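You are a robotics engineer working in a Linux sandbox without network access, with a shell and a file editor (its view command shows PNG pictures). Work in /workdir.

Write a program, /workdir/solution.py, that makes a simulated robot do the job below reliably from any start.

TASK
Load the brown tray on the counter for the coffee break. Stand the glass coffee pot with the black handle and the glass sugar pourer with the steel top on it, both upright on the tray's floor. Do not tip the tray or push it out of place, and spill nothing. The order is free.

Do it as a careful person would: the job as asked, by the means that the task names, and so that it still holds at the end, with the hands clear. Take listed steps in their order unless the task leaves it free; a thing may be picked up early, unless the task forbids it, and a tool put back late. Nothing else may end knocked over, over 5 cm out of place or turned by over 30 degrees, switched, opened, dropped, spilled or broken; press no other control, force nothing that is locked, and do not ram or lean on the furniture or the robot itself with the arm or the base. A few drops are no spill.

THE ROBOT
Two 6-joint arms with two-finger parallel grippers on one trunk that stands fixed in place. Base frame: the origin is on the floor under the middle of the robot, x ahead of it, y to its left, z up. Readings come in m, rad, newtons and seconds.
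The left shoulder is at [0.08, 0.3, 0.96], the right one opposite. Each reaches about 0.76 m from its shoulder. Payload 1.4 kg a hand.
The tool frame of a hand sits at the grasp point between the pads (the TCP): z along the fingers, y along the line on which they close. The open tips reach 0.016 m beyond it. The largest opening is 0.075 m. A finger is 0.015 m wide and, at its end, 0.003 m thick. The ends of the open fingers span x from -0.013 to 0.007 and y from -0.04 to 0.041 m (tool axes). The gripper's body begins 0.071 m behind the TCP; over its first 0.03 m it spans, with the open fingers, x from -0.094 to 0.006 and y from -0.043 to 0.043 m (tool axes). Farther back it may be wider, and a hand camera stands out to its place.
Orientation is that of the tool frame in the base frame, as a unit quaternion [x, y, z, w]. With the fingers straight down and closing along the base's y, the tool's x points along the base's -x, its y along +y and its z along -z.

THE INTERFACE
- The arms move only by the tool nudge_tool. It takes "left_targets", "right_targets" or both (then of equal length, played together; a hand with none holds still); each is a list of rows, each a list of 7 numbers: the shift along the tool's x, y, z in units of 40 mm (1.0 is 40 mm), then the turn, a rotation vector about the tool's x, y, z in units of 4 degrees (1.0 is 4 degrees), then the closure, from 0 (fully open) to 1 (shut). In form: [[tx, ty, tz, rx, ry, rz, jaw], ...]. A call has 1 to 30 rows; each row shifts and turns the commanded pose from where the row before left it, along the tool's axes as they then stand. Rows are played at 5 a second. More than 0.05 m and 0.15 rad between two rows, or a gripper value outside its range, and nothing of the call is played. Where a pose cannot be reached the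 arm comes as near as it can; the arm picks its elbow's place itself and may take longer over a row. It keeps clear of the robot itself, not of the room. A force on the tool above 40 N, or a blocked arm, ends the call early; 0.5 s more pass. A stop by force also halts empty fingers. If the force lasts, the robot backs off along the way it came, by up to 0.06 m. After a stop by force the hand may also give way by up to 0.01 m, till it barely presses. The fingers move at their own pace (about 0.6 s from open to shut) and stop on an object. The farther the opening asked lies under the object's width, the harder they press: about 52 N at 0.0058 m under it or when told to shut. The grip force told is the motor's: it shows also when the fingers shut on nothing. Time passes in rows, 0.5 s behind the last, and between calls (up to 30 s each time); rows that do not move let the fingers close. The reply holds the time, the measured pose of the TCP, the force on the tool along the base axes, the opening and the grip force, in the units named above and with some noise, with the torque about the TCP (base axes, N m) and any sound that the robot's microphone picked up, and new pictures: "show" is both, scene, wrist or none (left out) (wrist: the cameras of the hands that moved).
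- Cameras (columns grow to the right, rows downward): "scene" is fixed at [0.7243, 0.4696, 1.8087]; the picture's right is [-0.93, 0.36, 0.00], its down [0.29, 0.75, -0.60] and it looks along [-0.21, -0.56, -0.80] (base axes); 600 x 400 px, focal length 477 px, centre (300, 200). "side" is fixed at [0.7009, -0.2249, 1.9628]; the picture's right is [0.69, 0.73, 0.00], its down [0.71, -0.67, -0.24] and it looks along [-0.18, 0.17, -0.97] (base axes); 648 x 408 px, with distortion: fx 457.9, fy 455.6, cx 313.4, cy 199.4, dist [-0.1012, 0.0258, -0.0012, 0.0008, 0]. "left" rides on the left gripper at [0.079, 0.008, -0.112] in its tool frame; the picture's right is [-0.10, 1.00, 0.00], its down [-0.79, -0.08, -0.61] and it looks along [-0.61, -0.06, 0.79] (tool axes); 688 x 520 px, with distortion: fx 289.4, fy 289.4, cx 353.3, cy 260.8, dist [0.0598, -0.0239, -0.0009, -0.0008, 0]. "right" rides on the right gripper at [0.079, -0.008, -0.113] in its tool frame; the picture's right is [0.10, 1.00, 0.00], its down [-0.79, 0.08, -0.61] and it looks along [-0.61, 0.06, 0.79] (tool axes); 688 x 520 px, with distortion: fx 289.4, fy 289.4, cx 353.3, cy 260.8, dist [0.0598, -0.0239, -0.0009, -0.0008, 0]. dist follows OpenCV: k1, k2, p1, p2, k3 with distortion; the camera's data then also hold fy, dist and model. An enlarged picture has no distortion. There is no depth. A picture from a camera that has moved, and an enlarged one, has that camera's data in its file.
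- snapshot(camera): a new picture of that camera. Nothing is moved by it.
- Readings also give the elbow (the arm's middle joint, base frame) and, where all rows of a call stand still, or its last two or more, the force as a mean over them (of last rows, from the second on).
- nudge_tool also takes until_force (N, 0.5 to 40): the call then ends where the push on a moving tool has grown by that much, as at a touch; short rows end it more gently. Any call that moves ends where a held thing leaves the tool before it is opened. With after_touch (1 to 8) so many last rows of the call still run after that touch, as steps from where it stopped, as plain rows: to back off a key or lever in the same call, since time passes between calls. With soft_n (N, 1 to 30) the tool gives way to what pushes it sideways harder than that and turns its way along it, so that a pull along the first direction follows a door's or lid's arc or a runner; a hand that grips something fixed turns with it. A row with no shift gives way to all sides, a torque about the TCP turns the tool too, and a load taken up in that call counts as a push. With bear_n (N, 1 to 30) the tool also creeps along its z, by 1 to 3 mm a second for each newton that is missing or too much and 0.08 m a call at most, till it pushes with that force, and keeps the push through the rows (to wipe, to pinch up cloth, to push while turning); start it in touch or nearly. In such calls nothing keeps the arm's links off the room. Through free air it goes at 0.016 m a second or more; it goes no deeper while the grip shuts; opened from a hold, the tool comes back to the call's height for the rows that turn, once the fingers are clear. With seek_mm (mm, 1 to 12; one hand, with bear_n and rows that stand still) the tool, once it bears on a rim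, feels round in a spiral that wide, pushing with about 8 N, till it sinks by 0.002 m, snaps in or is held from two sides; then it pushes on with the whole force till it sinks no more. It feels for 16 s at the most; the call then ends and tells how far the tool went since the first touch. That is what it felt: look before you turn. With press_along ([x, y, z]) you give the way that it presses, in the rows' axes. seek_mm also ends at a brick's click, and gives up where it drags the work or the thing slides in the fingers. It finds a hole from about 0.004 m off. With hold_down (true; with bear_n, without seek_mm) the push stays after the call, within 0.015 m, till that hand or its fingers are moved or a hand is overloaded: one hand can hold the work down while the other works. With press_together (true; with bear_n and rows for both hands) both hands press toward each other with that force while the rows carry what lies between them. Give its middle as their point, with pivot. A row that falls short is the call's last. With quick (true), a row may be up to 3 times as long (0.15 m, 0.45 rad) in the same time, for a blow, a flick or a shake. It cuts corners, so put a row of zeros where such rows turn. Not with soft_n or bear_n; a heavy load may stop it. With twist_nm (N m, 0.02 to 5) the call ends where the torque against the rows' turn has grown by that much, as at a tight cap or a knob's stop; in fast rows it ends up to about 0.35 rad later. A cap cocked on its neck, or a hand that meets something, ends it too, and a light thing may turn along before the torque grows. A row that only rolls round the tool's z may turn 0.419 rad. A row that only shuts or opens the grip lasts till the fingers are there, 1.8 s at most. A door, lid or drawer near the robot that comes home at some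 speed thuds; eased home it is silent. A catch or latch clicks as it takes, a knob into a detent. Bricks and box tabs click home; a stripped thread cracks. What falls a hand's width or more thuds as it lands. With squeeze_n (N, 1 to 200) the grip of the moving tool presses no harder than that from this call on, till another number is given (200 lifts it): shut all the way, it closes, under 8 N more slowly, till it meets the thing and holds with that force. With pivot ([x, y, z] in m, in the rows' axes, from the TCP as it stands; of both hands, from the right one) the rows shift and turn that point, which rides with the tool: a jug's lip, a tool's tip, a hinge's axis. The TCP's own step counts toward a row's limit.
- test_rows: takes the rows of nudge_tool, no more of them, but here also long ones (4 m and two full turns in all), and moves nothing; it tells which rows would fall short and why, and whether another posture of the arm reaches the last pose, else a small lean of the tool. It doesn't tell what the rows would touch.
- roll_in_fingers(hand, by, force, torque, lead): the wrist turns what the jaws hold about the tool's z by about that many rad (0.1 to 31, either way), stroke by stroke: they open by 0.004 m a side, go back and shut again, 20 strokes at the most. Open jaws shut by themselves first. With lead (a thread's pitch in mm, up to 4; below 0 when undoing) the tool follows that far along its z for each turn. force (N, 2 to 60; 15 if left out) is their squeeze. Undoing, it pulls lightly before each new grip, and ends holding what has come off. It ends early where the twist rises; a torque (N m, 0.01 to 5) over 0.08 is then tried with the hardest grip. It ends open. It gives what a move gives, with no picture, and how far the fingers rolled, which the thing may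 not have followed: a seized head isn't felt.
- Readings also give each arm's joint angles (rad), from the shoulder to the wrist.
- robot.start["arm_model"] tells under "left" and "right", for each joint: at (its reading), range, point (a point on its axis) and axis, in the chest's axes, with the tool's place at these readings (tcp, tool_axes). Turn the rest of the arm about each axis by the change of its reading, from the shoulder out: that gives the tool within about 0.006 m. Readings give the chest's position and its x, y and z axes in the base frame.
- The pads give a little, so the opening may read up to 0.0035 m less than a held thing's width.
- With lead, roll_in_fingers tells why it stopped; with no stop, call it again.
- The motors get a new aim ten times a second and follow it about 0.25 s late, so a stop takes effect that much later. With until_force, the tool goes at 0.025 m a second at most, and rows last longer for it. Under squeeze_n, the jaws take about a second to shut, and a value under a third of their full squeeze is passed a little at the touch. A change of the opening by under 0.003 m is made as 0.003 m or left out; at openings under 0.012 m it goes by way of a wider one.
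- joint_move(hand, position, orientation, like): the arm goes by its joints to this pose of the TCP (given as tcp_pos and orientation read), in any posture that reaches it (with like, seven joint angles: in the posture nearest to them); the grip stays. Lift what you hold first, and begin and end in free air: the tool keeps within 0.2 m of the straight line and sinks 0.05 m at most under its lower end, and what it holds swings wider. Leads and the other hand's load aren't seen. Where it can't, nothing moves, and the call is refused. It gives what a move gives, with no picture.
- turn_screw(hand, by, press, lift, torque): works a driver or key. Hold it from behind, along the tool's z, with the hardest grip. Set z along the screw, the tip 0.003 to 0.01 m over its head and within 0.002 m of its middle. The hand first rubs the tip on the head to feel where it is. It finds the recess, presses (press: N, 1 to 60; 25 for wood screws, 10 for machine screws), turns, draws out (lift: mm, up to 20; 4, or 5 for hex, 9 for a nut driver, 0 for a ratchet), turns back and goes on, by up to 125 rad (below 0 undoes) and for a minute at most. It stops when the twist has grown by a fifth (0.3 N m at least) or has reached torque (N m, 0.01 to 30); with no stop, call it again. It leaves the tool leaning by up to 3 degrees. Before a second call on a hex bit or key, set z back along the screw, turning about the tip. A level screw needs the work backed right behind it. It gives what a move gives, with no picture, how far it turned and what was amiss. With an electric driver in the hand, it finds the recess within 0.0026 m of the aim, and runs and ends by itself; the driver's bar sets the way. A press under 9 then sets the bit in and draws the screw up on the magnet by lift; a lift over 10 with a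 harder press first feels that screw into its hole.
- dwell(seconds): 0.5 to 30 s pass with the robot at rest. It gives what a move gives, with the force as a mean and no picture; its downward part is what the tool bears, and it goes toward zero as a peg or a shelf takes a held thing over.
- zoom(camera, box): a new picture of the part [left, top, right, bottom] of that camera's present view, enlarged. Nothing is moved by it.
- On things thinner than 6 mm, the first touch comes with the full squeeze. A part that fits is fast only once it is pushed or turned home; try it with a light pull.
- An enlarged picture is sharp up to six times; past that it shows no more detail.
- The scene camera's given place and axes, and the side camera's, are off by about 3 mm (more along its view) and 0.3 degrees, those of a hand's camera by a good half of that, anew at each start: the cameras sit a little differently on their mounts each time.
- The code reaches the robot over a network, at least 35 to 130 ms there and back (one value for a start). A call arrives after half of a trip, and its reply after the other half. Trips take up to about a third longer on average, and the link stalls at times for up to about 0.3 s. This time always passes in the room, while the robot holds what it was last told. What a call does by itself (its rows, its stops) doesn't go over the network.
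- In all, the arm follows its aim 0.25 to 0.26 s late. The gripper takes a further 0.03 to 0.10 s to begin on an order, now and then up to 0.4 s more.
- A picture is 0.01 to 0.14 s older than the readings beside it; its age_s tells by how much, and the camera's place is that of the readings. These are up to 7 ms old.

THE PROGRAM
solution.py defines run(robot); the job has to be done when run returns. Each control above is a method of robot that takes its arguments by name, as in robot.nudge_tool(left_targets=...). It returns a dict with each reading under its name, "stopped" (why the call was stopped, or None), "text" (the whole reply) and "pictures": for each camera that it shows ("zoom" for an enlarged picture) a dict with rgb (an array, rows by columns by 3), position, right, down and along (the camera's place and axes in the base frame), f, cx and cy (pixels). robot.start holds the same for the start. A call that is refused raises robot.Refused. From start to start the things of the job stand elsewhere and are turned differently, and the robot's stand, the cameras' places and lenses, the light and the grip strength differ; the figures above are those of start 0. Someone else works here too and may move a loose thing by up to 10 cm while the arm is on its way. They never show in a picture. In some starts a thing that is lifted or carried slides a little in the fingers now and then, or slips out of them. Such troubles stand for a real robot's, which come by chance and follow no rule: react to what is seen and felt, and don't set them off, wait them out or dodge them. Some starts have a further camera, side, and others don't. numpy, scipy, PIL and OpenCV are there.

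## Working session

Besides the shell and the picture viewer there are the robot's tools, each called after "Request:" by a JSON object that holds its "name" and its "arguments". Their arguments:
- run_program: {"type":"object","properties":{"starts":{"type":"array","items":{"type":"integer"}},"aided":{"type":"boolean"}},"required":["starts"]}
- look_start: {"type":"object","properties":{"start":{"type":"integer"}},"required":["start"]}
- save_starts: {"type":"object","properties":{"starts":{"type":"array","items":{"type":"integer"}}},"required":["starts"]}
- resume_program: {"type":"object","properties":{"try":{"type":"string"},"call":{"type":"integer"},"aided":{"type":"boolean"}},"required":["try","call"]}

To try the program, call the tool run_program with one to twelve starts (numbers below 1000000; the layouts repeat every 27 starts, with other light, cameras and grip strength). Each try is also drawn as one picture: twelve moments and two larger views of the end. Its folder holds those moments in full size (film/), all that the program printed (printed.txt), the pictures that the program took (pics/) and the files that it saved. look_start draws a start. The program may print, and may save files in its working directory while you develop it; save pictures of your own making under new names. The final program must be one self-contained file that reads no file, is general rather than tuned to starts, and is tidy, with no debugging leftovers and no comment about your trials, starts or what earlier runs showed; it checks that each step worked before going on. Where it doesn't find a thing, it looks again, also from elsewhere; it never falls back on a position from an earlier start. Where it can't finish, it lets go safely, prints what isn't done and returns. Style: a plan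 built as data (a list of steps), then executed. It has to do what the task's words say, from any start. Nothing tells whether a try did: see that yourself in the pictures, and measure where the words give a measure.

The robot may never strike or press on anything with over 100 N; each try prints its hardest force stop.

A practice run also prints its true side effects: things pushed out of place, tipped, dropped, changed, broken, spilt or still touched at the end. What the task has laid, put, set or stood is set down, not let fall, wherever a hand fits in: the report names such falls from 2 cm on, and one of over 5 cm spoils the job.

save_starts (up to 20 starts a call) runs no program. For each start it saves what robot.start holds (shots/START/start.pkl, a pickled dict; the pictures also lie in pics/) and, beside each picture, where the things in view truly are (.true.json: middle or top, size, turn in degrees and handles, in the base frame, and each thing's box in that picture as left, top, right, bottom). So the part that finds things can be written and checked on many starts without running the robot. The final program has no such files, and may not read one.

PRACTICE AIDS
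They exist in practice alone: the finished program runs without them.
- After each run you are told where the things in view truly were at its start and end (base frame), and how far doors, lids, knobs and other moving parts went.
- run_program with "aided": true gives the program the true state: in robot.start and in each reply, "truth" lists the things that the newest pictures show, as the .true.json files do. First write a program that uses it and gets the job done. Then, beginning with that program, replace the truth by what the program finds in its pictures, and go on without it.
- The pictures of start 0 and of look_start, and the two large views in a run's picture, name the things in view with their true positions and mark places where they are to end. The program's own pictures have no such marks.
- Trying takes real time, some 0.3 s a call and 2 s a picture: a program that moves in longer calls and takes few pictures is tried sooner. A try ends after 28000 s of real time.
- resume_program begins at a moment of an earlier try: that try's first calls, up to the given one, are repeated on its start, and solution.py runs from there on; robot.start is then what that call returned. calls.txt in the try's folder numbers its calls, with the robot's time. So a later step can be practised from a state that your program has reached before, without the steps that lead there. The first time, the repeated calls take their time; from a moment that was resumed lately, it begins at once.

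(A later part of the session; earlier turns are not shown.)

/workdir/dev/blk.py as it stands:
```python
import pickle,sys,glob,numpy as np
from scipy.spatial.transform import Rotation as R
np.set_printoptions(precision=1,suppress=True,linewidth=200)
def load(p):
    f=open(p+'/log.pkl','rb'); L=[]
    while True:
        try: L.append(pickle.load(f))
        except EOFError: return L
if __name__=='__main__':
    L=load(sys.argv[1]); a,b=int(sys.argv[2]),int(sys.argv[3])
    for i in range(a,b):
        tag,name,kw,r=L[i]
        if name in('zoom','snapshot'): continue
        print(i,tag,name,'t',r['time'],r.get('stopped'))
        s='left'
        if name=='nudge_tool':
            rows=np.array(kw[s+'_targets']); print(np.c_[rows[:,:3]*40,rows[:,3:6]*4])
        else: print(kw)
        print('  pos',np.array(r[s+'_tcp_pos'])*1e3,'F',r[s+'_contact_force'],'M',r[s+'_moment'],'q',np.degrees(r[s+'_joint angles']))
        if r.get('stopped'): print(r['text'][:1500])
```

```bash
cd /workdir/dev && cat ../runs/017_start7/diag.txt | cut -c1-220 | head -150
```

```text
   move miss [-0.1  0.2  2.4 -0.1 -0.2  0.1] W 0.00 #2
   move miss [ 1.2 -0.4 -0.3  0.2 -0.2 -0. ] W 0.00 #3
   move miss [ 0.3 -0.3  0.7  0.  -0.2 -0.1] W 0.00 #5
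   move miss [ 0.8  0.2  0.1 -0.  -0.3 -0.2] W 0.00 #6
SURVEY  #6
   sight tray [0.85, 0.93] err [-0.4  2.7 -0. ] yaw -0.8 lean 0.3/0 foot 0.910
   sight coffee pot [0.73, 0.76] err [-3.5  1.9 -0.5] yaw -0.1 lean 0.1/0 foot 0.910
   sight sugar pourer [0.53, 0.47] err [-1.1  3.1  0.5] yaw 0.0 lean 0.1/0 foot 0.910
CHOOSE coffee pot #15
   grip (0.065, 0.107, 72) spot [656.8  62.5 914. ] 156
APPROACH coffee pot #15
   move miss [-0.5 -0.  -2.5  0.1  0.2  0.3] W 0.00 #16
   sight coffee pot [0.74, 0.76] err [-3.4  2.  -0.5] yaw -0.0 lean 0.1/0 foot 0.910
   home [0.68] skew [ -1.7   4.7 -21.9   4.8   4.1  -0.1]
   move miss [-2.   1.7 -1.3  0.1  0.1 -0.2] W 0.00 #20
   sight coffee pot [0.7, 0.73] err [-3.5  1.9 -0.5] yaw 0.0 lean 0.1/0 foot 0.910
   home [0.65] skew [  0.8   2.3 -23.    4.5   4.2  -0.1]
   move miss [ 0.4 -0.1  0.3  0.2  0.  -0.2] W 0.00 #24
   home [0.63] skew [  0.8   1.4 -23.    4.4   4.4  -0.1]
   move miss [-0.8  0.6 -3.   0.1  0.5  0.2] W 0.00 #26
   move miss [ 1.3 -0.5  1.9 -0.1 -0.3 -0. ] W 0.00 #27
   home [0.57] skew [  1.1   1.8 -23.2   4.1   4.3   0. ]
   move miss [ 1.3  0.1  1.2  0.  -0.2 -0.2] W 0.00 #29
   home [0.52] skew [  2.2   1.2 -22.6   3.9   4.4   0.1]
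GRASP coffee pot #30
   hold L0.52 d [0. 0. 0. 0. 0.] w 0.0160 err [-6.1  0.3 -0.1] yaw 0.1 lean 0.8/0 foot 0.910
LIFT coffee pot #32
   hold L0.53 d [ 0.5 -0.  -0.  -0.  -0.1] w 0.0160 err [-5.6  0.3 -0.1] yaw 0.1 lean 0.8/0 foot 0.910
   move miss [-1.6  0.3  0.2  0.3  0.   0.2] W 3.27 #34
   hold L0.55 d [ 0.8  0.   0.1 -0.1 -0.3] w 0.0160 err [-3.1 -0.8  0.4] yaw -0.2 lean 0.5/1 foot 0.952
CARRY coffee pot #35
   move miss [-0.8 -1.2 -0.9 -0.   0.2 -0.3] W 3.20 #36
   hold L0.30 0.51 d [-6.6  3.1 -3.   1.7  3.9] w 0.0157 err [-8.9 -0.6  0.7] yaw -0.2 lean 4.0/5 foot 0.944
  SETBACK stopped in row 6 (left hand): the arm was blocked; the commanded pose is now the measured one [] err [-22.9 173.1 -10.5] yaw 23.9 lean 0.0/5 foot 0.913
LIFT coffee pot #38
   hold L0.42 0.47 0.48 d [ 1.  -0.8  1.  -0.3 -0.7] w 0.0157 err [-10.6   0.7  -1.2] yaw -0.6 lean 4.7/5 foot 0.913
  SETBACK stopped in row 18 (left hand): the arm was blocked; the commanded pose is now the measured one [] err [ -5.9 167.1 -12.5] yaw 23.9 lean 0.0/6 foot 0.913
LIFT coffee pot #41
   hold L0.43 0.46 0.48 d [ 0.6 -0.4 -0.2 -0.   0. ] w 0.0157 err [-11.3   0.4  -2.6] yaw -0.7 lean 5.4/6 foot 0.913
  SETBACK stopped in row 18 (left hand): the arm was blocked; the commanded pose is now the measured one [] err [ 13.1 161.1 -12.5] yaw 23.9 lean 0.0/6 foot 0.912
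LIFT coffee pot #44
   hold L0.45 0.46 0.46 d [ 0.2 -0.4  0.2 -0.2  0.1] w 0.0157 err [-10.6  -0.4  -2.5] yaw -0.9 lean 5.3/6 foot 0.912
   move miss [-0.4  0.3  1.3  0.  -0.  -0. ] W 3.23 #47
   hold L0.48 0.49 0.49 d [-0.7  0.8 -0.8  0.3  0.3] w 0.0157 err [-3.9 -2.9  2.4] yaw -0.6 lean 0.4/1 foot 0.947
CARRY coffee pot #48
  SETBACK stopped in row 9 (left hand): the arm was blocked; the commanded pose is now the measured one [] err [-17.9 172.1 -12.5] yaw 23.9 lean 0.0/6 foot 0.913
LIFT coffee pot #49
   hold L0.44 0.46 0.46 d [ 0.3 -0.5  0.7 -0.2 -0.2] w 0.0157 err [-10.4  -0.4  -2. ] yaw -0.8 lean 5.5/6 foot 0.913
   move miss [-0.2  0.   1.2 -0.1  0.1 -0. ] W 3.22 #52
   hold L0.48 0.47 0.47 d [-0.5  0.7 -0.5  0.3  0.2] w 0.0157 err [-3.6 -1.6  2.8] yaw -0.8 lean 0.4/1 foot 0.947
CARRY coffee pot #53
   move miss [ 0.7 -0.1 -0.9  0.1 -0.  -0. ] W 3.24 #54
   hold L0.48 0.48 0.48 d [-0.3  0.4 -0.3  0.1  0.1] w 0.0157 err [-4.7 -2.9  3.2] yaw -0.4 lean 0.1/1 foot 0.949
LINE_UP coffee pot #55
   sight tray [0.74, 0.78] err [-0.2  3.4 -0. ] yaw -0.7 lean 0.1/0 foot 0.910
   sight sugar pourer [0.48, 0.44] err [-1.2  2.8  0.5] yaw 0.0 lean 0.1/0 foot 0.910
   sight coffee pot [0.67, 0.72] err [-4.1  3.3 -0.9] yaw -0.6 lean 0.4/1 foot 0.949
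SET_DOWN coffee pot #61
  SETBACK stopped in row 5 (left hand): the arm was blocked; the commanded pose is now the measured one [] err [-19.9 177.1 -12.5] yaw 23.9 lean 0.0/6 foot 0.913
LIFT coffee pot #62
   hold L0.45 0.46 0.46 d [ 0.8 -0.8  0.5 -0.3 -0.3] w 0.0157 err [-10.9   4.6  -5.8] yaw -0.6 lean 5.4/6 foot 0.913
   move miss [ 0.   0.1  1.  -0.2 -0.1 -0. ] W 3.36 #65
   hold L0.48 0.48 0.48 d [-0.2  0.6 -0.3  0.2  0.2] w 0.0157 err [-4.3  2.4 -1.1] yaw -0.5 lean 0.5/1 foot 0.951
CARRY coffee pot #66
   move miss [ 0.  -0.4 -2.5  0.   0.5  0.2] W 3.23 #67
   hold L0.51 d [-0.8  0.  -0.1  0.1  0.2] w 0.0157 err [-3.2  2.3 -0.5] yaw -0.5 lean 0.3/0 foot 0.956
LINE_UP coffee pot #68
   sight tray [0.65, 0.76] err [ 0.1  2.6 -0. ] yaw -1.0 lean 0.7/0 foot 0.910
   sight sugar pourer [0.45, 0.43] err [-1.2  2.8  0.5] yaw 0.0 lean 0.1/0 foot 0.910
   sight coffee pot [0.67, 0.72] err [-3.   2.7 -1.8] yaw -0.5 lean 0.1/0 foot 0.956
SET_DOWN coffee pot #74
   move miss [-0.5  0.1 -2.9  0.   0.4 -0.1] W 3.16 #75
   hold L0.50 d [ 0.2  0.3 -0.4  0.1  0. ] w 0.0157 err [-2.9  3.4 -1.4] yaw -0.5 lean 0.4/0 foot 0.954
   move miss [ 0.6 -0.3  1.7 -0.1 -0.1  0. ] W 3.11 #77
   hold L0.56 d [ 0.  -0.5  0.3 -0.1 -0.1] w 0.0157 err [-3.1  3.  -1.9] yaw -0.5 lean 0.1/1 foot 0.925
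   move miss [-0.4  1.1 -1.7 -0.1 -0.2  0.1] W 0.00 #79
   hold L0.55 d [ 0.4 -0.6  0.1 -0.1 -0.1] w 0.0157 err [-3.9  1.5 -1. ] yaw -0.7 lean 0.1/0 foot 0.914
   vs spot err [-4.3  3.1 -0.5] yaw -0.5 lean 0.0/0 foot 0.914 tray err [ 0.1  2.6 -0. ] y
LET_GO coffee pot #80
   move miss [ 1.6  0.3  4.  -0.1 -0.7 -0.1] W 0.00 #82
   move miss [-1.   0.8 -5.1 -0.2  0.7  0.1] W 0.00 #83
CONFIRM coffee pot #83
SURVEY coffee pot #83
   sight tray [0.79, 0.72] err [ 0.1  3.  -0. ] yaw -0.8 lean 0.3/0 foot 0.910
   sight coffee pot [0.72, 0.68] err [-2.7  3.3 -0.5] yaw -0.3 lean 0.2/0 foot 0.914
   sight sugar pourer [0.53, 0.46] err [-1.1  3.   0.5] yaw 0.0 lean 0.1/0 foot 0.910
CHOOSE sugar pourer #89
   grip (0, 0.06, 57) spot [562.2   4.1 914. ] -148
APPROACH sugar pourer #89
   move miss [ 1.7  0.3  1.7  0.2 -0.   0.3] W 0.00 #90
   sight sugar pourer [0.54, 0.44] err [-1.1  3.1  0.5] yaw 0.0 lean 0.1/0 foot 0.910
   home [0.54] skew [-2.1  2.1  4.6 -0.7 -0.5 -0. ]
   move miss [ 0.9 -0.1  2.3  0.1 -0.6  0. ] W 0.00 #94
   sight sugar pourer [0.53, 0.44] err [-0.8  3.2  0.5] yaw 0.0 lean 0.3/0 foot 0.910
   home [0.59] skew [-2.8  3.6  4.1 -0.6 -0.5  0. ]
   move miss [ 1.3  0.4  0.8 -0.1  0.  -0.1] W 0.00 #98
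   home [0.57] skew [-3.   4.   3.8 -0.2 -1.   0. ]
   move miss [ 0.3 -0.8 -0.4 -0.1  0.2 -0.2] W 0.00 #100
   home [0.56] skew [-2.6  2.3  3.5 -0.5 -0.9  0. ]
   move miss [-0.2 -0.3 -0.5 -0.2 -0.2  0.1] W 0.00 #102
   home [0.62] skew [-2.8  2.6  3.3 -0.4 -0.7  0. ]
GRASP sugar pourer #103
   hold L0.71 d [0. 0. 0. 0. 0.] w 0.0622 err [-1.3  3.5  0.3] yaw 0.0 lean 0.0/0 foot 0.910
LIFT sugar pourer #105
   hold L0.70 d [ 0.  0. -0.  0.  0.] w 0.0622 err [-1.3  3.6  0.3] yaw 0.0 lean 0.1/0 foot 0.910
  SETBACK stopped in row 18 (right hand): the held thing left the tool; the commanded pose is now the measured one [] err [ 8.9 -1.   0.5] yaw 0.0 lean 0.0/0 foot 0.910
LET_GO sugar pourer #107
   move miss [ 0.5 -0.2 -0.5 -0.1  0.3  0. ] W 0.00 #110
   move miss [-0.6  0.6 -1.   0.2  0.2  0.1] W 0.00 #111
SURVEY  #111
   sight tray [0.57, 0.71] err [-0.7  2.9 -0. ] yaw -0.6 lean 0.5/0 foot 0.910
   sight coffee pot [0.71, 0.66] err [-2.7  3.4 -0.5] yaw -0.3 lean 0.2/0 foot 0.914
   sight sugar pourer [0.59, 0.42] err [-0.6  3.4  0.5] yaw 0.0 lean 0.1/0 foot 0.910
CHOOSE sugar pourer #117
   grip (0, 0.06, 57) spot [561.8   6.8 914. ] -148
APPROACH sugar pourer #117
   move miss [-0.4 -0.2  0.2  0.2 -0.2  0.2] W 0.00 #118
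   sight sugar pourer [0.55, 0.45] err [-0.8  3.7  0.5] yaw 0.0 lean 0.1/0 foot 0.910
   home [0.55] skew [-1.9  1.8  4.9 -0.7 -0.4  0. ]
   move miss [ 0.1  0.5 -1.4  0.2  0.2  0.2] W 0.00 #122
   sight sugar pourer [0.54, 0.45] err [-0.5  3.9  0.5] yaw 0.0 lean 0.3/0 foot 0.910
   home [0.59] skew [-1.9  1.6  4.2 -0.6 -0.6 -0. ]
   move miss [-1.8  0.5 -1.   0.   0.1  0.2] W 0.00 #126
   home [0.51] skew [-2.6  2.8  3.7 -0.3 -0.8 -0. ]
   move miss [-0.5 -0.3  0.7 -0.1  0.2 -0. ] W 0.00 #128
   home [0.52] skew [-2.9  3.2  3.6 -0.4 -1.2  0. ]
   move miss [-0.6 -0.4 -0.2 -0.   0.2  0.1] W 0.00 #130
   home [0.6] skew [-3.   4.   3.7 -0.3 -1.1 -0. ]
GRASP sugar pourer #131
   hold L0.68 d [0. 0. 0. 0. 0.] w 0.0619 err [-1.2  3.5 -0.6] yaw 0.0 lean 0.0/0 foot 0.910
LIFT sugar pourer #133
   hold L0.69 d [-0.   0.   0.   0.1  0. ] w 0.0619 err [-1.2  3.5 -0.6] yaw 0.0 lean 0.0/0 foot 0.910
   move miss [ 0.8  0.3  3.4 -0.1 -0.3 -0.1] W 4.14 #135
   hold L0.66 d [-0.1  0.3  0.1 -0.2  0.4] w 0.0619 err [-1.4  3.6 -1.8] yaw 0.0 lean 0.6/1 foot 0.952
CARRY sugar pourer #136
   move miss [ 0.  -0.4 -0.4 -0.2 -0.3  0.1] W 4.35 #137
   hold L0.65 d [-0.  -0.5  0.1 -0.2  0.1] w 0.0619 err [-0.7  4.4 -2. ] yaw 0.0 lean 0.4/0 foot 0.957
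   move miss [-0.4  0.5 -0.6 -0.  -0.   0.1] W 4.42 #139
   hold L0.66 d [-0.5  0.4 -0.2 -0.2  0. ] w 0.0619 err [-2.3  3.7 -1.2] yaw 0.0 lean 0.2/0 foot 0.956
LINE_UP sugar pourer #140
   sight tray [0.69, 0.57] err [  2.8 -11.7   0. ] yaw 89.6 lean 0.3/0 foot 0.910
   sight coffee pot [0.65, 0.63] err [-2.8  3.4 -0.5] yaw -0.2 lean 0.1/0 foot 0.914
   sight sugar pourer [0.59, 0.07] err [-1.6  3.  -0.8] yaw 0.0 lean 0.4/0 foot 0.956
CARRY sugar pourer #146
   move miss [-0.7 -1.  -1.4 -0.1  0.3 -0.2] W 4.36 #147
   hold L0.68 d [ 0.4 -0.3  0.4  0.1  0. ] w 0.0619 err [ 0.2  1.7 -0.8] yaw 0.0 lean 0.3/0 foot 0.956
   sight tray [0.73, 0.5] err [-0.1  3.1 -0. ] yaw -0.8 lean 0.8/0 foot 0.910
   sight coffee pot [0.64, 0.6] err [-2.6  3.4 -0.5] yaw -0.3 lean 0.2/0 foot 0.914
   sight sugar pourer [0.59, 0.12] err [-0.2  2.5 -1.1] yaw 0.0 lean 0.6/1 foot 0.956
CARRY sugar pourer #154
```

```bash
cd /workdir/dev && cat ../runs/017_start7/diag.txt | cut -c1-160 | sed -n '150,400p' | grep -v "move miss\|hold L" | head -80; cat vision.py
```

```text
CARRY sugar pourer #154
   sight tray [0.69, 0.55] err [  2.8 -11.7   0. ] yaw 89.7 lean 0.3/0 foot 0.910
   sight coffee pot [0.65, 0.62] err [-2.9  3.5 -0.5] yaw -0.3 lean 0.1/0 foot 0.914
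   sight sugar pourer [0.53, 0.08] err [-1.2  3.1 -1.5] yaw 0.0 lean 0.5/0 foot 0.951
CARRY sugar pourer #162
  SETBACK the sugar pourer does not come over its place [] err [  -5.6 -123.6  -50.5] yaw 0.0 lean 0.0/1 foot 0.960
LIFT sugar pourer #164
CARRY sugar pourer #167
LINE_UP sugar pourer #169
   sight tray [0.74, 0.49] err [-0.  3. -0.] yaw -0.7 lean 0.7/0 foot 0.910
   sight coffee pot [0.64, 0.6] err [-2.6  3.4 -0.5] yaw -0.3 lean 0.2/0 foot 0.914
   sight sugar pourer [0.57, 0.12] err [-0.7  2.3 -1.6] yaw 0.0 lean 0.2/0 foot 0.952
CARRY sugar pourer #175
   sight tray [0.67, 0.55] err [  2.9 -11.9   0. ] yaw 89.6 lean 0.2/0 foot 0.910
   sight coffee pot [0.64, 0.62] err [-2.8  3.5 -0.5] yaw -0.3 lean 0.1/0 foot 0.914
   sight sugar pourer [0.54, 0.08] err [-1.7  3.  -0.4] yaw 0.0 lean 0.4/0 foot 0.951
CARRY sugar pourer #183
   sight tray [0.75, 0.51] err [-0.9  3.3  0. ] yaw 0.0 lean 0.4/0 foot 0.910
   sight coffee pot [0.64, 0.6] err [-2.5  3.4 -0.5] yaw -0.3 lean 0.2/0 foot 0.914
   sight sugar pourer [0.59, 0.13] err [-1.3  2.7 -0.6] yaw 0.0 lean 0.3/0 foot 0.956
CARRY sugar pourer #191
  SETBACK the sugar pourer does not come over its place [] err [  10.4 -144.6  -43.5] yaw 0.0 lean 0.0/0 foot 0.953
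LIFT sugar pourer #193
CARRY sugar pourer #196
LINE_UP sugar pourer #198
   sight tray [0.69, 0.65] err [  2.8 -11.8   0. ] yaw 89.6 lean 0.3/0 foot 0.910
   sight coffee pot [0.65, 0.62] err [-2.8  3.5 -0.5] yaw -0.2 lean 0.1/0 foot 0.914
   sight sugar pourer [0.57, 0.07] err [-1.2  3.2 -1.2] yaw 0.0 lean 0.3/0 foot 0.955
CARRY sugar pourer #204
   sight tray [0.74, 0.47] err [ 0.1  3.  -0. ] yaw -0.8 lean 0.8/0 foot 0.910
   sight coffee pot [0.64, 0.6] err [-2.6  3.5 -0.5] yaw -0.3 lean 0.2/0 foot 0.914
   sight sugar pourer [0.58, 0.11] err [-0.4  2.2 -1. ] yaw 0.0 lean 0.4/0 foot 0.956
CARRY sugar pourer #212
   sight tray [0.69, 0.56] err [  2.9 -11.8   0. ] yaw 89.6 lean 0.3/0 foot 0.910
   sight coffee pot [0.64, 0.62] err [-2.9  3.4 -0.5] yaw -0.3 lean 0.1/0 foot 0.914
   sight sugar pourer [0.57, 0.13] err [-1.1  3.2 -1.3] yaw 0.0 lean 0.6/0 foot 0.954
CARRY sugar pourer #220
  SETBACK the sugar pourer does not come over its place [] err [  -5.6 -120.6  -46.5] yaw 0.0 lean 0.0/0 foot 0.956
LIFT sugar pourer #222
CARRY sugar pourer #225
LINE_UP sugar pourer #227
   sight tray [0.72, 0.52] err [ 0.3  3.  -0. ] yaw -0.7 lean 0.7/0 foot 0.910
   sight coffee pot [0.63, 0.61] err [-2.6  3.4 -0.5] yaw -0.3 lean 0.2/0 foot 0.914
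   sight sugar pourer [0.59, 0.11] err [-1.   2.6 -1.1] yaw 0.0 lean 0.4/0 foot 0.956
CARRY sugar pourer #233
   sight tray [0.68, 0.55] err [  2.9 -12.    0. ] yaw 89.6 lean 0.2/0 foot 0.910
   sight coffee pot [0.65, 0.62] err [-2.8  3.5 -0.5] yaw -0.2 lean 0.1/0 foot 0.914
   sight sugar pourer [0.57, 0.11] err [-1.3  2.3 -0.9] yaw 0.0 lean 0.4/0 foot 0.951
CARRY sugar pourer #241
   sight tray [0.73, 0.51] err [-0.2  3.1 -0. ] yaw -0.8 lean 0.8/0 foot 0.910
   sight coffee pot [0.64, 0.61] err [-2.6  3.4 -0.5] yaw -0.3 lean 0.2/0 foot 0.914
   sight sugar pourer [0.6, 0.12] err [-0.1  2.3 -1.5] yaw 0.0 lean 0.8/1 foot 0.958
CARRY sugar pourer #249
  SETBACK the sugar pourer does not come over its place [] err [  10.4 -144.6  -38.5] yaw 0.0 lean 0.0/1 foot 0.948
LIFT sugar pourer #251
CARRY sugar pourer #254
LINE_UP sugar pourer #256
   sight tray [0.69, 0.56] err [  2.8 -11.8   0. ] yaw 89.6 lean 0.3/0 foot 0.910
   sight coffee pot [0.65, 0.62] err [-2.9  3.4 -0.5] yaw -0.2 lean 0.1/0 foot 0.914
   sight sugar pourer [0.52, 0.09] err [-1.   3.  -0.9] yaw 0.0 lean 0.6/1 foot 0.957
CARRY sugar pourer #262
   sight tray [0.73, 0.53] err [-0.  3. -0.] yaw -0.8 lean 0.8/0 foot 0.910
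   sight coffee pot [0.64, 0.59] err [-2.6  3.3 -0.5] yaw -0.3 lean 0.2/0 foot 0.914
   sight sugar pourer [0.58, 0.06] err [-0.6  2.1 -1.2] yaw 0.0 lean 0.5/0 foot 0.957
CARRY sugar pourer #270
   sight tray [0.5, 0.65] err [-1.9  1.7  0. ] yaw -0.4 lean 0.2/0 foot 0.910
   sight coffee pot [0.65, 0.62] err [-2.9  3.4 -0.5] yaw -0.2 lean 0.1/0 foot 0.914
   sight sugar pourer [0.51, 0.06] err [-1.1  3.2 -1.9] yaw 0.0 lean 0.2/0 foot 0.952
SET_DOWN sugar pourer #278
   vs spot err [-1.7  2.1 -0.5] yaw 0.0 lean 0.0/0 foot 0.914 tray err [-1.9  1.7  0. ] y
LET_GO sugar pourer #284
CONFIRM sugar pourer #287
SURVEY sugar pourer #287
   sight tray [0.59, 0.73] err [0.1 3.1 0. ] yaw -0.8 lean 0.7/0 foot 0.910
   sight coffee pot [0.65, 0.66] err [-2.7  3.2 -0.5] yaw -0.3 lean 0.2/0 foot 0.914
   sight sugar pourer [0.59, 0.66] err [-1.3  2.8  0.5] yaw 0.0 lean 0.2/0 foot 0.914
import itertools
from collections import namedtuple
from contextlib import suppress
from dataclasses import dataclass

import cv2
import numpy as np
from scipy.spatial.distance import cdist
from scipy.spatial.transform import Rotation

# ---------------------------------------------------------------- geometry

UP = np.array([0.0, 0.0, 1.0])


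def turn(vector):
    return Rotation.from_rotvec(vector).as_matrix()


def turn_of(matrix):
    return Rotation.from_matrix(matrix).as_rotvec()


def unit(v):
    return v / (np.linalg.norm(v, axis=-1, keepdims=True) + 1e-12)


def radial(angle):
    return np.stack([np.cos(angle), np.sin(angle), np.zeros_like(angle)], -1)


class Pose:
    """A rigid frame: its origin and its axes (as columns)."""

    def __init__(self, at, axes):
        self.at, self.axes = np.array(at, float), np.array(axes, float)

    def __matmul__(self, other):
        return Pose(self.place(other.at), self.axes @ other.axes)

    def inverse(self):
        return Pose(-self.at @ self.axes, self.axes.T)

    def place(self, points):
        return np.asarray(points) @ self.axes.T + self.at

    def moved(self, shift, twist=(0, 0, 0)):
        return Pose(self.at + shift, turn(twist) @ self.axes)

    def swung(self, twist, pivot):
        return Pose(pivot + turn(twist) @ (self.at - pivot), turn(twist) @ self.axes)

    def offset(self, other):
        """The shift and twist that lead from `other` to this frame."""
        return np.r_[self.at - other.at, turn_of(self.axes @ other.axes.T)]

    @property
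    def yaw(self):
        return np.arctan2(self.axes[1, 0], self.axes[0, 0])

    @property
    def lean(self):
        return np.arccos(np.clip(self.axes[2, 2], -1, 1))


def standing(x, y, z, yaw=0.0):
    return Pose([x, y, z], turn(UP * yaw))


def extent(offset, lever):
    """The size of a shift and twist, the twist taken at the end of `lever`."""
    return max(np.linalg.norm(offset[:3]), lever * np.linalg.norm(offset[3:]))


# ---------------------------------------------------------------- shapes
# A shape has its origin in the middle of its foot. Its outline, as seen from `eye`, is an array
# of edge samples: point, tangent, way into the thing, and the change of colour along that way.

ANY = np.zeros(3)
DARK = -np.ones(3) / 3
PALE = np.ones(3) / 3
BROWN = np.array([1.2, -1.0, -0.6])


def edges(points, tangents, inward, contrast):
    return np.stack(np.broadcast_arrays(points, tangents, inward, contrast), 1)


def ring(radius, height, count, eye, contrast=ANY, inward=None):
    """Samples of a level circle, and which of them face the eye."""
    out = radial((np.arange(count) + 0.5) * 2 * np.pi / count)
    points = out * radius + UP * height
    facing = ((eye - points) * out).sum(1) > 0
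    return edges(points, np.cross(UP, out), -out if inward is None else inward, contrast), facing


def flanks(low, high, count, eye, contrast=ANY):
    """The two silhouette lines of a cone between two (radius, height) pairs."""
    slope = (high[0] - low[0]) / (high[1] - low[1])
    cosine = (low[0] + slope * (eye[2] - low[1])) / max(np.hypot(*eye[:2]), 1e-6)
    if abs(cosine) > 0.95:
        return np.zeros((0, 4, 3))
    out = radial(np.arctan2(eye[1], eye[0]) + np.repeat([1, -1], count) * np.arccos(cosine))
    share = np.tile((np.arange(count) + 0.5) / count, 2)[:, None]
    profile = np.array(low) + share * np.subtract(high, low)
    return edges(out * profile[:, :1] + UP * profile[:, 1:], out * slope + UP, -out, contrast)


COLLAR_LOW, COLLAR_WAIST, COLLAR_TOP, COLLAR_WALL = (0.0507, 0.1148), (0.0478, 0.126), (0.0511, 0.143), 0.0027
TUBE = 0.0084
HANDLE = np.array([[0.052, 0, 0.1338], [0.080, 0, 0.1338], [0.088, 0, 0.1314], [0.095, 0, 0.1268],
                   [0.100, 0, 0.119], [0.1018, 0, 0.110], [0.1078, 0, 0.0315]])


def spine(line, count):
    run = np.r_[0, np.cumsum(np.linalg.norm(np.diff(line, axis=0), axis=1))]
    at = np.linspace(0, run[-1], count + 1)
    knots = np.stack([np.interp(at, run, column) for column in line.T], 1)
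    return (knots[1:] + knots[:-1]) / 2, unit(np.diff(knots, axis=0))


def collar_outline(eye):
    parts = [flanks(COLLAR_LOW, COLLAR_WAIST, 3, eye, DARK), flanks(COLLAR_WAIST, COLLAR_TOP, 3, eye, DARK)]
    for (radius, height), way in ((COLLAR_TOP, -1), (COLLAR_LOW, 1)):
        samples, facing = ring(radius, height, 48, eye, DARK)
        inner = facing == ((eye[2] - height) * way < 0)
        samples[inner, 0] += COLLAR_WALL * samples[inner, 2]
        samples[inner, 2] *= -1
        samples[:, 2] = 0.1 * samples[:, 2] + way * UP
        parts.append(samples[~behind_collar(samples[:, 0], eye, 0.01)])
    return np.concatenate(parts)


def behind_collar(points, eye, beyond):
    """Whether the sight line through each point meets the collar farther than `beyond` from it."""
    ray = unit(eye - points)
    a, b = (ray[:, :2] ** 2).sum(1) + 1e-9, (points[:, :2] * ray[:, :2]).sum(1)
    root = b * b - a * ((points[:, :2] ** 2).sum(1) - COLLAR_WAIST[0] ** 2)
    run = (-b[:, None] + np.sqrt(np.abs(root))[:, None] * [-1, 1]) / a[:, None]
    height = points[:, 2:] + run * ray[:, 2:]
    inside = (height > COLLAR_LOW[1] - 0.001) & (height < COLLAR_TOP[1] + 0.001) & (np.abs(run) > beyond)
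    return (root > 0) & inside.any(1)


def pot_outline(eye):
    middle, along = spine(HANDLE, 28)
    ray = unit(eye - middle)
    side = unit(np.cross(along, ray))
    parts = []
    for step in range(8):
        out = side * np.cos(step * np.pi / 4) + np.cross(ray, side) * np.sin(step * np.pi / 4)
        parts.append(edges(middle + TUBE * out, np.cross(ray, out), -out, DARK)[:None if step % 4 == 0 else 16])
    tip, facing = ring(TUBE, 0.0, 12, eye - HANDLE[-1], DARK, UP)
    tip[:, 0] += HANDLE[-1]
    handle = np.concatenate(parts + [tip[facing == (eye[2] > HANDLE[-1, 2])]])
    samples = np.concatenate([collar_outline(eye), handle[~behind_collar(handle[:, 0], eye, 0.0)]])
    gaps = np.linalg.norm(np.cross(middle[:-2] - samples[:, :1], unit(eye - samples[:, :1])), axis=2)
    return samples[gaps.min(1) > 0.96 * TUBE]


GLASS_FOOT, GLASS_LOW, GLASS_HIGH = (0.032, 0.0), (0.0341, 0.004), (0.0295, 0.09)
SUGAR_LOW, SUGAR_SEAM, SUGAR_TOP = (0.0299, 0.0044), (0.028, 0.073), (0.0277, 0.0857)
CAP_LOW, CAP_HIGH, CAP_TOP, CAP_HOLE = (0.0268, 0.1148), (0.0271, 0.125), (0.0132, 0.135), (0.0029, 0.135)


def near_half(circle, count, eye, contrast=ANY, inward=None):
    samples, facing = ring(*circle, count, eye, contrast, inward)
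    return samples[facing]


def pourer_outline(eye):
    parts = [flanks(SUGAR_LOW, SUGAR_TOP, 14, eye), flanks(CAP_LOW, CAP_HIGH, 3, eye),
             near_half(SUGAR_LOW, 44, eye, PALE, UP), near_half(SUGAR_TOP, 36, eye), near_half(CAP_LOW, 32, eye)]
    if eye[2] > 0.3:
        parts += [flanks(GLASS_LOW, GLASS_HIGH, 8, eye), ring(*CAP_HIGH, 36, eye)[0],
                  ring(*CAP_TOP, 16, eye)[0], ring(*CAP_HOLE, 8, eye, DARK)[0]]
    else:
        parts += [near_half(CAP_HIGH, 32, eye), near_half(GLASS_FOOT, 28, eye, DARK, UP)]
        parts += [near_half((SUGAR_SEAM[0], SUGAR_SEAM[1] - 0.0007 * way), 24, eye, DARK, way * UP) for way in (1, -1)]
    return np.concatenate(parts)


TRAY_HALF, TRAY_HEIGHT, TRAY_WALL, TRAY_FLOOR = np.array([0.11, 0.10]), 0.03, 0.004, 0.004


def tray_outline(eye):
    parts = []
    for index, out in enumerate(radial(np.arange(4) * np.pi / 2)):
        along = np.cross(UP, out)
        half, length = TRAY_HALF[index % 2], TRAY_HALF[1 - index % 2] - 0.012
        line = out * half + np.linspace(-length, length, 22)[:, None] * along
        if eye @ out > half:
            parts.append(edges(line, along, UP - out, BROWN))
        else:
            parts.append(edges(line + UP * TRAY_HEIGHT, along, -UP - out, BROWN))
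    return np.concatenate(parts)


# ---------------------------------------------------------------- pictures

class View:
    """A picture with its camera, ready for matching edges."""

    def __init__(self, picture, blur=1.0):
        self.camera = Pose(picture["position"], np.array([picture[k] for k in ("right", "down", "along")]).T)
        self.focal = np.array([picture["f"], picture.get("fy", picture["f"])])
        self.centre = np.array([picture["cx"], picture["cy"]]) - 0.5
        self.dist = np.array(picture.get("dist", np.zeros(5)))
        self.rgb = np.asarray(picture["rgb"])
        self.size = np.array(self.rgb.shape[1::-1])
        self.hidden = np.zeros(self.rgb.shape[:2], np.uint8)
        shade = cv2.GaussianBlur(np.log(self.rgb.astype(np.float32) + 20), (0, 0), blur)
        self.slopes = [cv2.Sobel(shade, cv2.CV_32F, *order) * blur / 8 for order in ((1, 0), (0, 1))]
        self.maps = {}

    def project(self, points):
        local = (points - self.camera.at) @ self.camera.axes
        x, y = np.moveaxis(local[..., :2] / np.maximum(local[..., 2:], 0.01), -1, 0)
        k1, k2, p1, p2, k3 = self.dist
        r = np.minimum(x * x + y * y, 2.5)
        scale = 1 + r * (k1 + r * (k2 + r * k3))
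        bent = [x * scale + 2 * p1 * x * y + p2 * (r + 2 * x * x), y * scale + p1 * (r + 2 * y * y) + 2 * p2 * x * y]
        return np.stack(bent, -1) * self.focal + self.centre

    def ray(self, pixel):
        matrix = np.array([[self.focal[0], 0, self.centre[0]], [0, self.focal[1], self.centre[1]], [0, 0, 1]])
        flat = cv2.undistortPoints(np.reshape(pixel, (1, 1, 2)).astype(float), matrix, self.dist).ravel()
        return unit(self.camera.axes @ np.r_[flat, 1])

    def hide(self, points):
        hull = cv2.convexHull(np.clip(self.project(points), -20000, 20000).astype(np.int32))
        cv2.fillConvexPoly(self.hidden, hull, 1)

    def shows(self, pixels):
        inside = ((pixels > 2) & (pixels < self.size - 3)).all(-1)
        column, row = np.moveaxis(np.clip(pixels, 0, self.size - 1).astype(int), -1, 0)
        return inside & (self.hidden[row, column] == 0)

    def trace(self, outline, pose):
        """The outline's samples, their pixels and their inward normals in the picture."""
        samples = outline(pose.inverse().place(self.camera.at))
        pixels = self.project(pose.place(samples[:, 0]))
        along, inward = (self.project(pose.place(samples[:, 0] + 1e-4 * samples[:, k])) - pixels for k in (1, 2))
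        normals = unit(along[:, ::-1] * [1, -1])
        return samples, pixels, normals * np.where((normals * inward).sum(1) < 0, -1, 1)[:, None]


def edge_strength(slopes, normals, contrast):
    """How steeply the colour changes along the normals as it should, and how much that is like an edge."""
    across = slopes[0] * normals[..., :1] + slopes[1] * normals[..., 1:]
    along = slopes[1] * normals[..., :1] - slopes[0] * normals[..., 1:]
    known = np.abs(contrast).sum(-1) > 0
    wanted = np.where(known, np.maximum((across * contrast).sum(-1), 0), np.sqrt((across ** 2).mean(-1)))
    stray = np.where(known, (along * contrast).sum(-1) ** 2, (along ** 2).mean(-1))
    return wanted, wanted ** 2 / (wanted ** 2 + 6 * stray + 0.02 ** 2)


WAYS = 24


def likeness_maps(view, contrast):
    """For each direction of the normal, how much each pixel is like such an edge, above its surroundings."""
    key = tuple(contrast)
    if key not in view.maps:
        maps = []
        for normal in radial(np.arange(WAYS) * 2 * np.pi / WAYS)[:, :2].astype(np.float32):
            like = edge_strength(view.slopes, normal, contrast.astype(np.float32))[1]
            maps.append((like - 0.7 * cv2.blur(like, (15, 15))) * (view.hidden == 0))
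        view.maps[key] = np.pad(np.array(maps, np.float32), ((0, 0), (1, 1), (1, 1)))
    return view.maps[key]


def slide(view, contrasts, pixels, normals, reach, stride):
    """Slides edge samples over the picture; gives the best score and the shift in pixels."""
    ways = np.round(np.arctan2(normals[:, 1], normals[:, 0]) * WAYS / (2 * np.pi)).astype(int) % WAYS
    shifts = np.arange(-reach, reach + 1, stride)
    columns, rows = (np.clip(np.round(pixels[:, k, None]).astype(int) + shifts + 1, 0, view.size[k] + 1) for k in (0, 1))
    score = np.zeros((len(shifts), len(shifts)))
    for contrast in np.unique(contrasts, axis=0):
        pick = (contrasts == contrast).all(1)
        score += likeness_maps(view, contrast)[ways[pick, None, None], rows[pick, :, None], columns[pick, None, :]].sum(0)
    row, column = np.unravel_index(score.argmax(), score.shape)
    return score[row, column] / len(pixels), np.array([shifts[column], shifts[row]])


def middle_of(view, outline, pose):
    return pose.place(outline(pose.inverse().place(view.camera.at))[:, 0].mean(0))


def slid(view, outline, pose, reach, level, stride=2):
    """The best score and pose near `pose`: at the same height if `level`, else at the same distance."""
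    samples, pixels, normals = view.trace(outline, pose)
    middle = pose.place(samples[:, 0].mean(0))
    distance = np.linalg.norm(middle - view.camera.at)
    score, shift = slide(view, samples[:, 3], pixels, normals, int(reach * view.focal[0] / distance) + 1, stride)
    ray = view.ray(view.project(middle) + shift)
    if level:
        return score, pose.moved(view.camera.at - middle + ray * (middle[2] - view.camera.at[2]) / min(ray[2], -0.05))
    return score, pose.swung(np.cross(unit(middle - view.camera.at), ray), view.camera.at)


def nearest_edges(view, outline, pose, reach):
    """For each visible sample: its point, normal, the pixel of the best edge near it and how good that is."""
    samples, pixels, normals = view.trace(outline, pose)
    seen = view.shows(pixels) & view.shows(pixels - 3 * normals)
    samples, pixels, normals = samples[seen], pixels[seen], normals[seen]
    if not seen.any():
        return samples[:, 0], normals, pixels, np.zeros(0)
    steps = np.arange(-reach - 0.5, reach + 0.75, 0.5)
    grid = (pixels[:, None] + steps[:, None] * normals[:, None]).astype(np.float32)
    slopes = [cv2.remap(slope, grid[..., 0], grid[..., 1], cv2.INTER_CUBIC) for slope in view.slopes]
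    steep, like = edge_strength(slopes, normals[:, None], samples[:, None, 3])
    peaks = (steep[:, 1:-1] >= steep[:, :-2]) & (steep[:, 1:-1] > steep[:, 2:])
    merit = peaks * like[:, 1:-1] * steep[:, 1:-1] ** 0.25 * np.exp(-(steps[1:-1] / reach) ** 2)
    index, best = np.arange(len(pixels)), merit.argmax(1) + 1
    before, peak, after = (steep[index, best + k] for k in (-1, 0, 1))
    fine = np.clip(0.25 * (after - before) / np.maximum(2 * peak - before - after, 1e-9), -0.25, 0.25)
    found = pixels + (steps[best] + fine)[:, None] * normals
    return samples[:, 0], normals, found, like[index, best] * (merit.max(1) > 0)


Fit = namedtuple("Fit", "pose quality")


def refine(view, outline, pose, prior, leeway, reaches=(5, 4, 3, 2, 2)):
    """Fits the pose to the edges. `leeway` is how far each shift and twist may stray from `prior`."""
    leeway = np.asarray(leeway, float)
    for reach in reaches:
        points, normals, found, like = nearest_edges(view, outline, pose, reach)
        if len(points) < 12:
            return Fit(pose, 0.0)

        def misses(step):
            return ((view.project(pose.moved(step[:3], step[3:]).place(points)) - found) * normals).sum(1)

        for _ in range(3):
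            miss = misses(np.zeros(6))
            slope = np.stack([(misses(step) - miss) / 1e-5 for step in 1e-5 * np.eye(6)], 1)
            weight = like / (1 + (miss / (0.35 * reach)) ** 2) ** 2 / 2.0
            stiffness = slope.T @ (weight[:, None] * slope) + np.diag(leeway ** -2.0)
            step = -np.linalg.solve(stiffness, slope.T @ (weight * miss) + pose.offset(prior) / leeway ** 2)
            pose = pose.moved(step[:3], step[3:])
    return Fit(pose, (like * np.exp(-(miss / 1.5) ** 2)).mean())


def hide_gripper(view, tool, opening):
    for side in (1, -1):
        tip = [[x, side * (opening / 2 + y), 0.018] for x in (-0.015, 0.002) for y in (-0.002, 0.005)]
        root = [[x, side * (opening / 2 + y), -0.062] for x in (-0.09, 0.008) for y in (-0.003, 0.033)]
        view.hide(tool.place(tip + root))
    view.hide(tool.place([[x, y, z] for x in (-0.09, 0.008) for y in (-0.07, 0.07) for z in (-0.06, -0.1)]))


def hide_walls(view, tray, behind):
    """Hides those of the tray's walls that stand between the camera and the point `behind`."""
    corners = np.array([[1, 1], [1, -1], [-1, -1], [-1, 1]]) * TRAY_HALF
    ends = tray.inverse().place([view.camera.at, behind])[:, :2]
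    for first, second in zip(corners, np.roll(corners, 1, axis=0)):
        out = (first + second) / 2
        if np.prod(ends @ out - out @ out) < 0:
            wall = tray.place([[*xy, z] for xy in np.linspace(first, second, 12) for z in (0, TRAY_HEIGHT + 0.004)])
            ahead = unit(wall - view.camera.at) @ view.camera.axes[:, 2] > 0.5
            if ahead.any():
                view.hide(wall[ahead])


def best_of(fits):
    return max(fits, key=lambda fit: fit.quality)


def match_close(view, outline, guess, spans, reach):
    """Fits a thing in a hand camera's picture. `spans`: the rolls, pitches, yaws and ranges to start from."""
    middle = guess.place(UP * 0.07)
    ahead = unit(middle - view.camera.at)
    across = unit(np.cross(UP, ahead))
    starts = [slid(view, outline, guess.swung(np.radians(roll * ahead + pitch * across + yaw * UP), middle)
                   .moved(ahead * farther), reach, False)
              for roll, pitch, yaw, farther in itertools.product(*spans)]
    starts.sort(key=lambda start: -start[0])
    leeway = [0.03, 0.03, 0.03, 0.08, 0.08, 0.1]
    return best_of(refine(view, outline, pose, guess, leeway, (6, 5, 4, 3, 2, 2)) for _, pose in starts[:6])


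def match_standing(view, outline, guess, turns, reach):
    """Fits an upright thing, as high as `guess`, in a picture taken from afar. In doubt it is not turned."""
    starts = sorted((slid(view, outline, guess.moved(0, UP * yaw), reach, True) for yaw in turns), key=lambda start: -start[0])
    starts = [slid(view, outline, guess, reach, True), *starts[:3]]
    unturned, *others = (refine(view, outline, pose, pose, [0.02] * 5 + [0.1]) for _, pose in starts)
    pose, quality = best_of([unturned, *(fit for fit in others if fit.quality > unturned.quality + 0.03)])
    ray = middle_of(view, outline, pose) - view.camera.at
    in_view = view.shows(view.trace(outline, pose)[1]).mean()
    return Fit(pose.moved(ray * (guess.at[2] - pose.at[2]) / ray[2]), quality * min(1.0, 2 * in_view))


def merged(fits, eyes, guess, leeway):
    """The pose within `leeway` of `guess` that best suits the fits, each seen from its own eye."""
    stiffness, pull = np.diag(np.power(leeway, -2.0)), np.zeros(3)
    for fit, eye in zip(fits, eyes):
        ray = unit(fit.pose.at + 0.1 * UP - eye)
        across = (np.eye(3) - np.outer(ray, ray)) * (fit.quality / 0.0012) ** 2
        stiffness, pull = stiffness + across, pull + across @ (fit.pose.at - guess.at)
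    twist = np.mean([fit.pose.offset(fits[0].pose)[3:] for fit in fits], axis=0)
    return Pose(guess.at + np.linalg.solve(stiffness, pull), turn(twist) @ fits[0].pose.axes)


COUNTER = 0.91
WORK_AREA = ((0.53, 0.83), (-0.55, 0.45))


def sweep(view, outline, turns, tile):
    """The likeliest places of a thing on the counter, best first."""
    grid = (np.arange(low + tile / 2, high + tile / 2, tile) for low, high in WORK_AREA)
    found = [slid(view, outline, standing(x, y, COUNTER, yaw), 0.7 * tile, True, 1)
             for x, y, yaw in itertools.product(*grid, turns)]
    places = []
    for _, pose in sorted(found, key=lambda item: -item[0]):
        if all(np.linalg.norm(pose.at - other.at) > 0.03 for other in places):
            places.append(pose)
    return places
```

```bash
cd /workdir/dev && python3 blk4.py 017_start7 017_start4 | cut -c1-170
```

```text
start7 31 grasp  3/3 lag0 [1. 0. 0.] cmd [0. 0. 0.] last [0. 0. 0.] lag [1. 1. 0.] 0.3 
start7 34 lift c 20/20 lag0 [1. 1. 0.] cmd [ 5. -2. 89.] last [ 2.  0. -9.] lag [ 6. -0. 44.] 8.1 
start7 36 carry  18/18 lag0 [ 6. -0. 44.] cmd [  29. -150.    3.] last [-2.  3.  5.] lag [ 5. -3. 46.] 8.1 
start7 38 carry  6/6 lag0 [ 5. -3. 46.] cmd [-4.  1. -2.] last [ 3.  0. -5.] lag [10. -5. 76.] 13.7 BLOCK
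start7 41 lift c 18/18 lag0 [0. 0. 1.] cmd [-5.  2. 76.] last [ 2. -1. -4.] lag [12. -4. 75.] 13.8 BLOCK
start7 44 lift c 18/18 lag0 [0. 0. 1.] cmd [-6.  2. 74.] last [ 2. -1. -4.] lag [12. -4. 74.] 13.7 BLOCK
start7 47 lift c 18/18 lag0 [ 0. -0.  1.] cmd [-6.  1. 73.] last [ 2. -1. -3.] lag [ 5. -2. 47.] 8.4 
start7 49 carry  9/9 lag0 [ 5. -2. 47.] cmd [ 51. -18.   3.] last [-3.  1.  5.] lag [13. -5. 75.] 14.1 BLOCK
start7 52 lift c 18/18 lag0 [ 0. -0.  1.] cmd [-7.  2. 75.] last [ 3. -1. -4.] lag [ 5. -2. 49.] 8.5 
start7 54 carry  6/6 lag0 [ 5. -2. 49.] cmd [20. -7.  1.] last [-3.  1.  5.] lag [ 5. -2. 48.] 8.4 
start7 62 set_do 5/5 lag0 [ 5. -2. 48.] cmd [-0. -5.  0.] last [-3.  2.  0.] lag [12. -5. 76.] 14.2 BLOCK
start7 65 lift c 18/18 lag0 [0. 0. 1.] cmd [-7.  2. 80.] last [ 3. -1. -4.] lag [ 5. -2. 50.] 8.8 
start7 67 carry  6/6 lag0 [ 5. -2. 50.] cmd [15. -8.  2.] last [-2.  2.  5.] lag [ 5. -2. 48.] 8.3 
start7 75 set_do 7/7 lag0 [ 5. -2. 48.] cmd [ 0. -0. -5.] last [-1.  0.  5.] lag [ 4. -2. 46.] 8.0 
start7 77 set_do 11/11 lag0 [ 4. -2. 46.] cmd [  1.  -1. -26.] last [-1.  0.  5.] lag [ 6. -3. 48.] 8.2 
start7 79 set_do 13/13 lag0 [ 6. -3. 48.] cmd [ -5.   2. -59.] last [-1.  0. -5.] lag [-0.  1.  3.] 0.4 
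start4 30 grasp  3/3 lag0 [ 0. -1.  1.] cmd [0. 0. 0.] last [0. 0. 0.] lag [ 0. -1.  1.] 0.2 
start4 33 lift c 20/20 lag0 [ 0. -1.  1.] cmd [ 4. -2. 86.] last [ 1. -0. -5.] lag [ 5. -1. 41.] 7.7 
start4 35 lift c 7/7 lag0 [ 5. -1. 41.] cmd [-0.  1.  1.] last [ 3. -1. -3.] lag [ 4. -2. 43.] 7.9 
start4 37 carry  19/19 lag0 [ 4. -2. 43.] cmd [  -8. -158.    4.] last [-1.  4.  5.] lag [ 5. -2. 45.] 8.0 
start4 39 carry  16/16 lag0 [ 5. -2. 45.] cmd [  -2. -129.    5.] last [-0.  4.  8.] lag [ 2. -4. 51.] 8.1 
start4 47 set_do 7/7 lag0 [ 2. -4. 51.] cmd [-4. -9. -0.] last [-1.  3.  8.] lag [ 6. -5. 78.] 13.4 BLOCK
start4 50 lift c 19/19 lag0 [1. 0. 1.] cmd [-7.  7. 81.] last [ 2. -3. -8.] lag [ 4. -3. 68.] 11.1 BLOCK
start4 53 lift c 16/16 lag0 [ 0. -0.  0.] cmd [-3.  1. 68.] last [ 3. -2. -7.] lag [ 2. -3. 54.] 8.5 
start4 55 carry  7/7 lag0 [ 2. -3. 54.] cmd [ 21. -17.   2.] last [-3.  0.  8.] lag [ 3. -1. 50.] 8.4 
start4 63 set_do 6/6 lag0 [ 3. -1. 50.] cmd [ 1.  1. -1.] last [-0. -3. -4.] lag [ 3. -0. 56.] 8.8 
start4 65 set_do 8/8 lag0 [ 3. -0. 56.] cmd [  1.  -1. -24.] last [ 1. -3. -7.] lag [ 7. -1. 69.] 11.1 BLOCK
start4 68 lift c 22/22 lag0 [0. 0. 1.] cmd [-2.  2. 93.] last [ 1. -1. -7.] lag [ 2. -1. 54.] 8.4 
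start4 70 carry  5/5 lag0 [ 2. -1. 54.] cmd [11. -4.  2.] last [-3.  1.  8.] lag [ 3.  0. 50.] 8.1 
start4 78 set_do 5/5 lag0 [ 3.  0. 50.] cmd [ 2.  1. -4.] last [-1. -1.  2.] lag [ 9. -3. 82.] 14.0 BLOCK
start4 81 lift c 19/19 lag0 [1. 1. 1.] cmd [-7.  9. 86.] last [ 2. -3. -8.] lag [ 7. -5. 79.] 13.5 BLOCK
start4 84 lift c 18/18 lag0 [3. 0. 8.] cmd [-5.  7. 79.] last [ 1. -3. -7.] lag [ 7. -4. 74.] 12.8 BLOCK
start4 87 lift c 17/17 lag0 [ 3. -2. 13.] cmd [-4.  5. 73.] last [ 2. -2. -7.] lag [ 7. -6. 78.] 13.7 BLOCK
start4 90 lift c 18/18 lag0 [ 3. -1.  9.] cmd [-4.  7. 77.] last [ 1. -3. -6.] lag [ 7. -6. 76.] 13.4 BLOCK
start4 93 lift c 18/18 lag0 [ 3. -1. 10.] cmd [-4.  6. 75.] last [ 2. -3. -5.] lag [ 4. -2. 50.] 8.6 
start4 95 carry  12/12 lag0 [ 4. -2. 50.] cmd [ 64. -60.   6.] last [-3.  1.  9.] lag [ 8. -5. 83.] 14.8 BLOCK
start4 98 lift c 19/19 lag0 [0. 0. 5.] cmd [-7. 10. 81.] last [ 2. -2. -8.] lag [ 2. -1. 55.] 8.6 
start4 100 carry  6/6 lag0 [ 2. -1. 55.] cmd [ 15. -15.   1.] last [-1.  2.  9.] lag [ 2. -0. 51.] 8.3 
```

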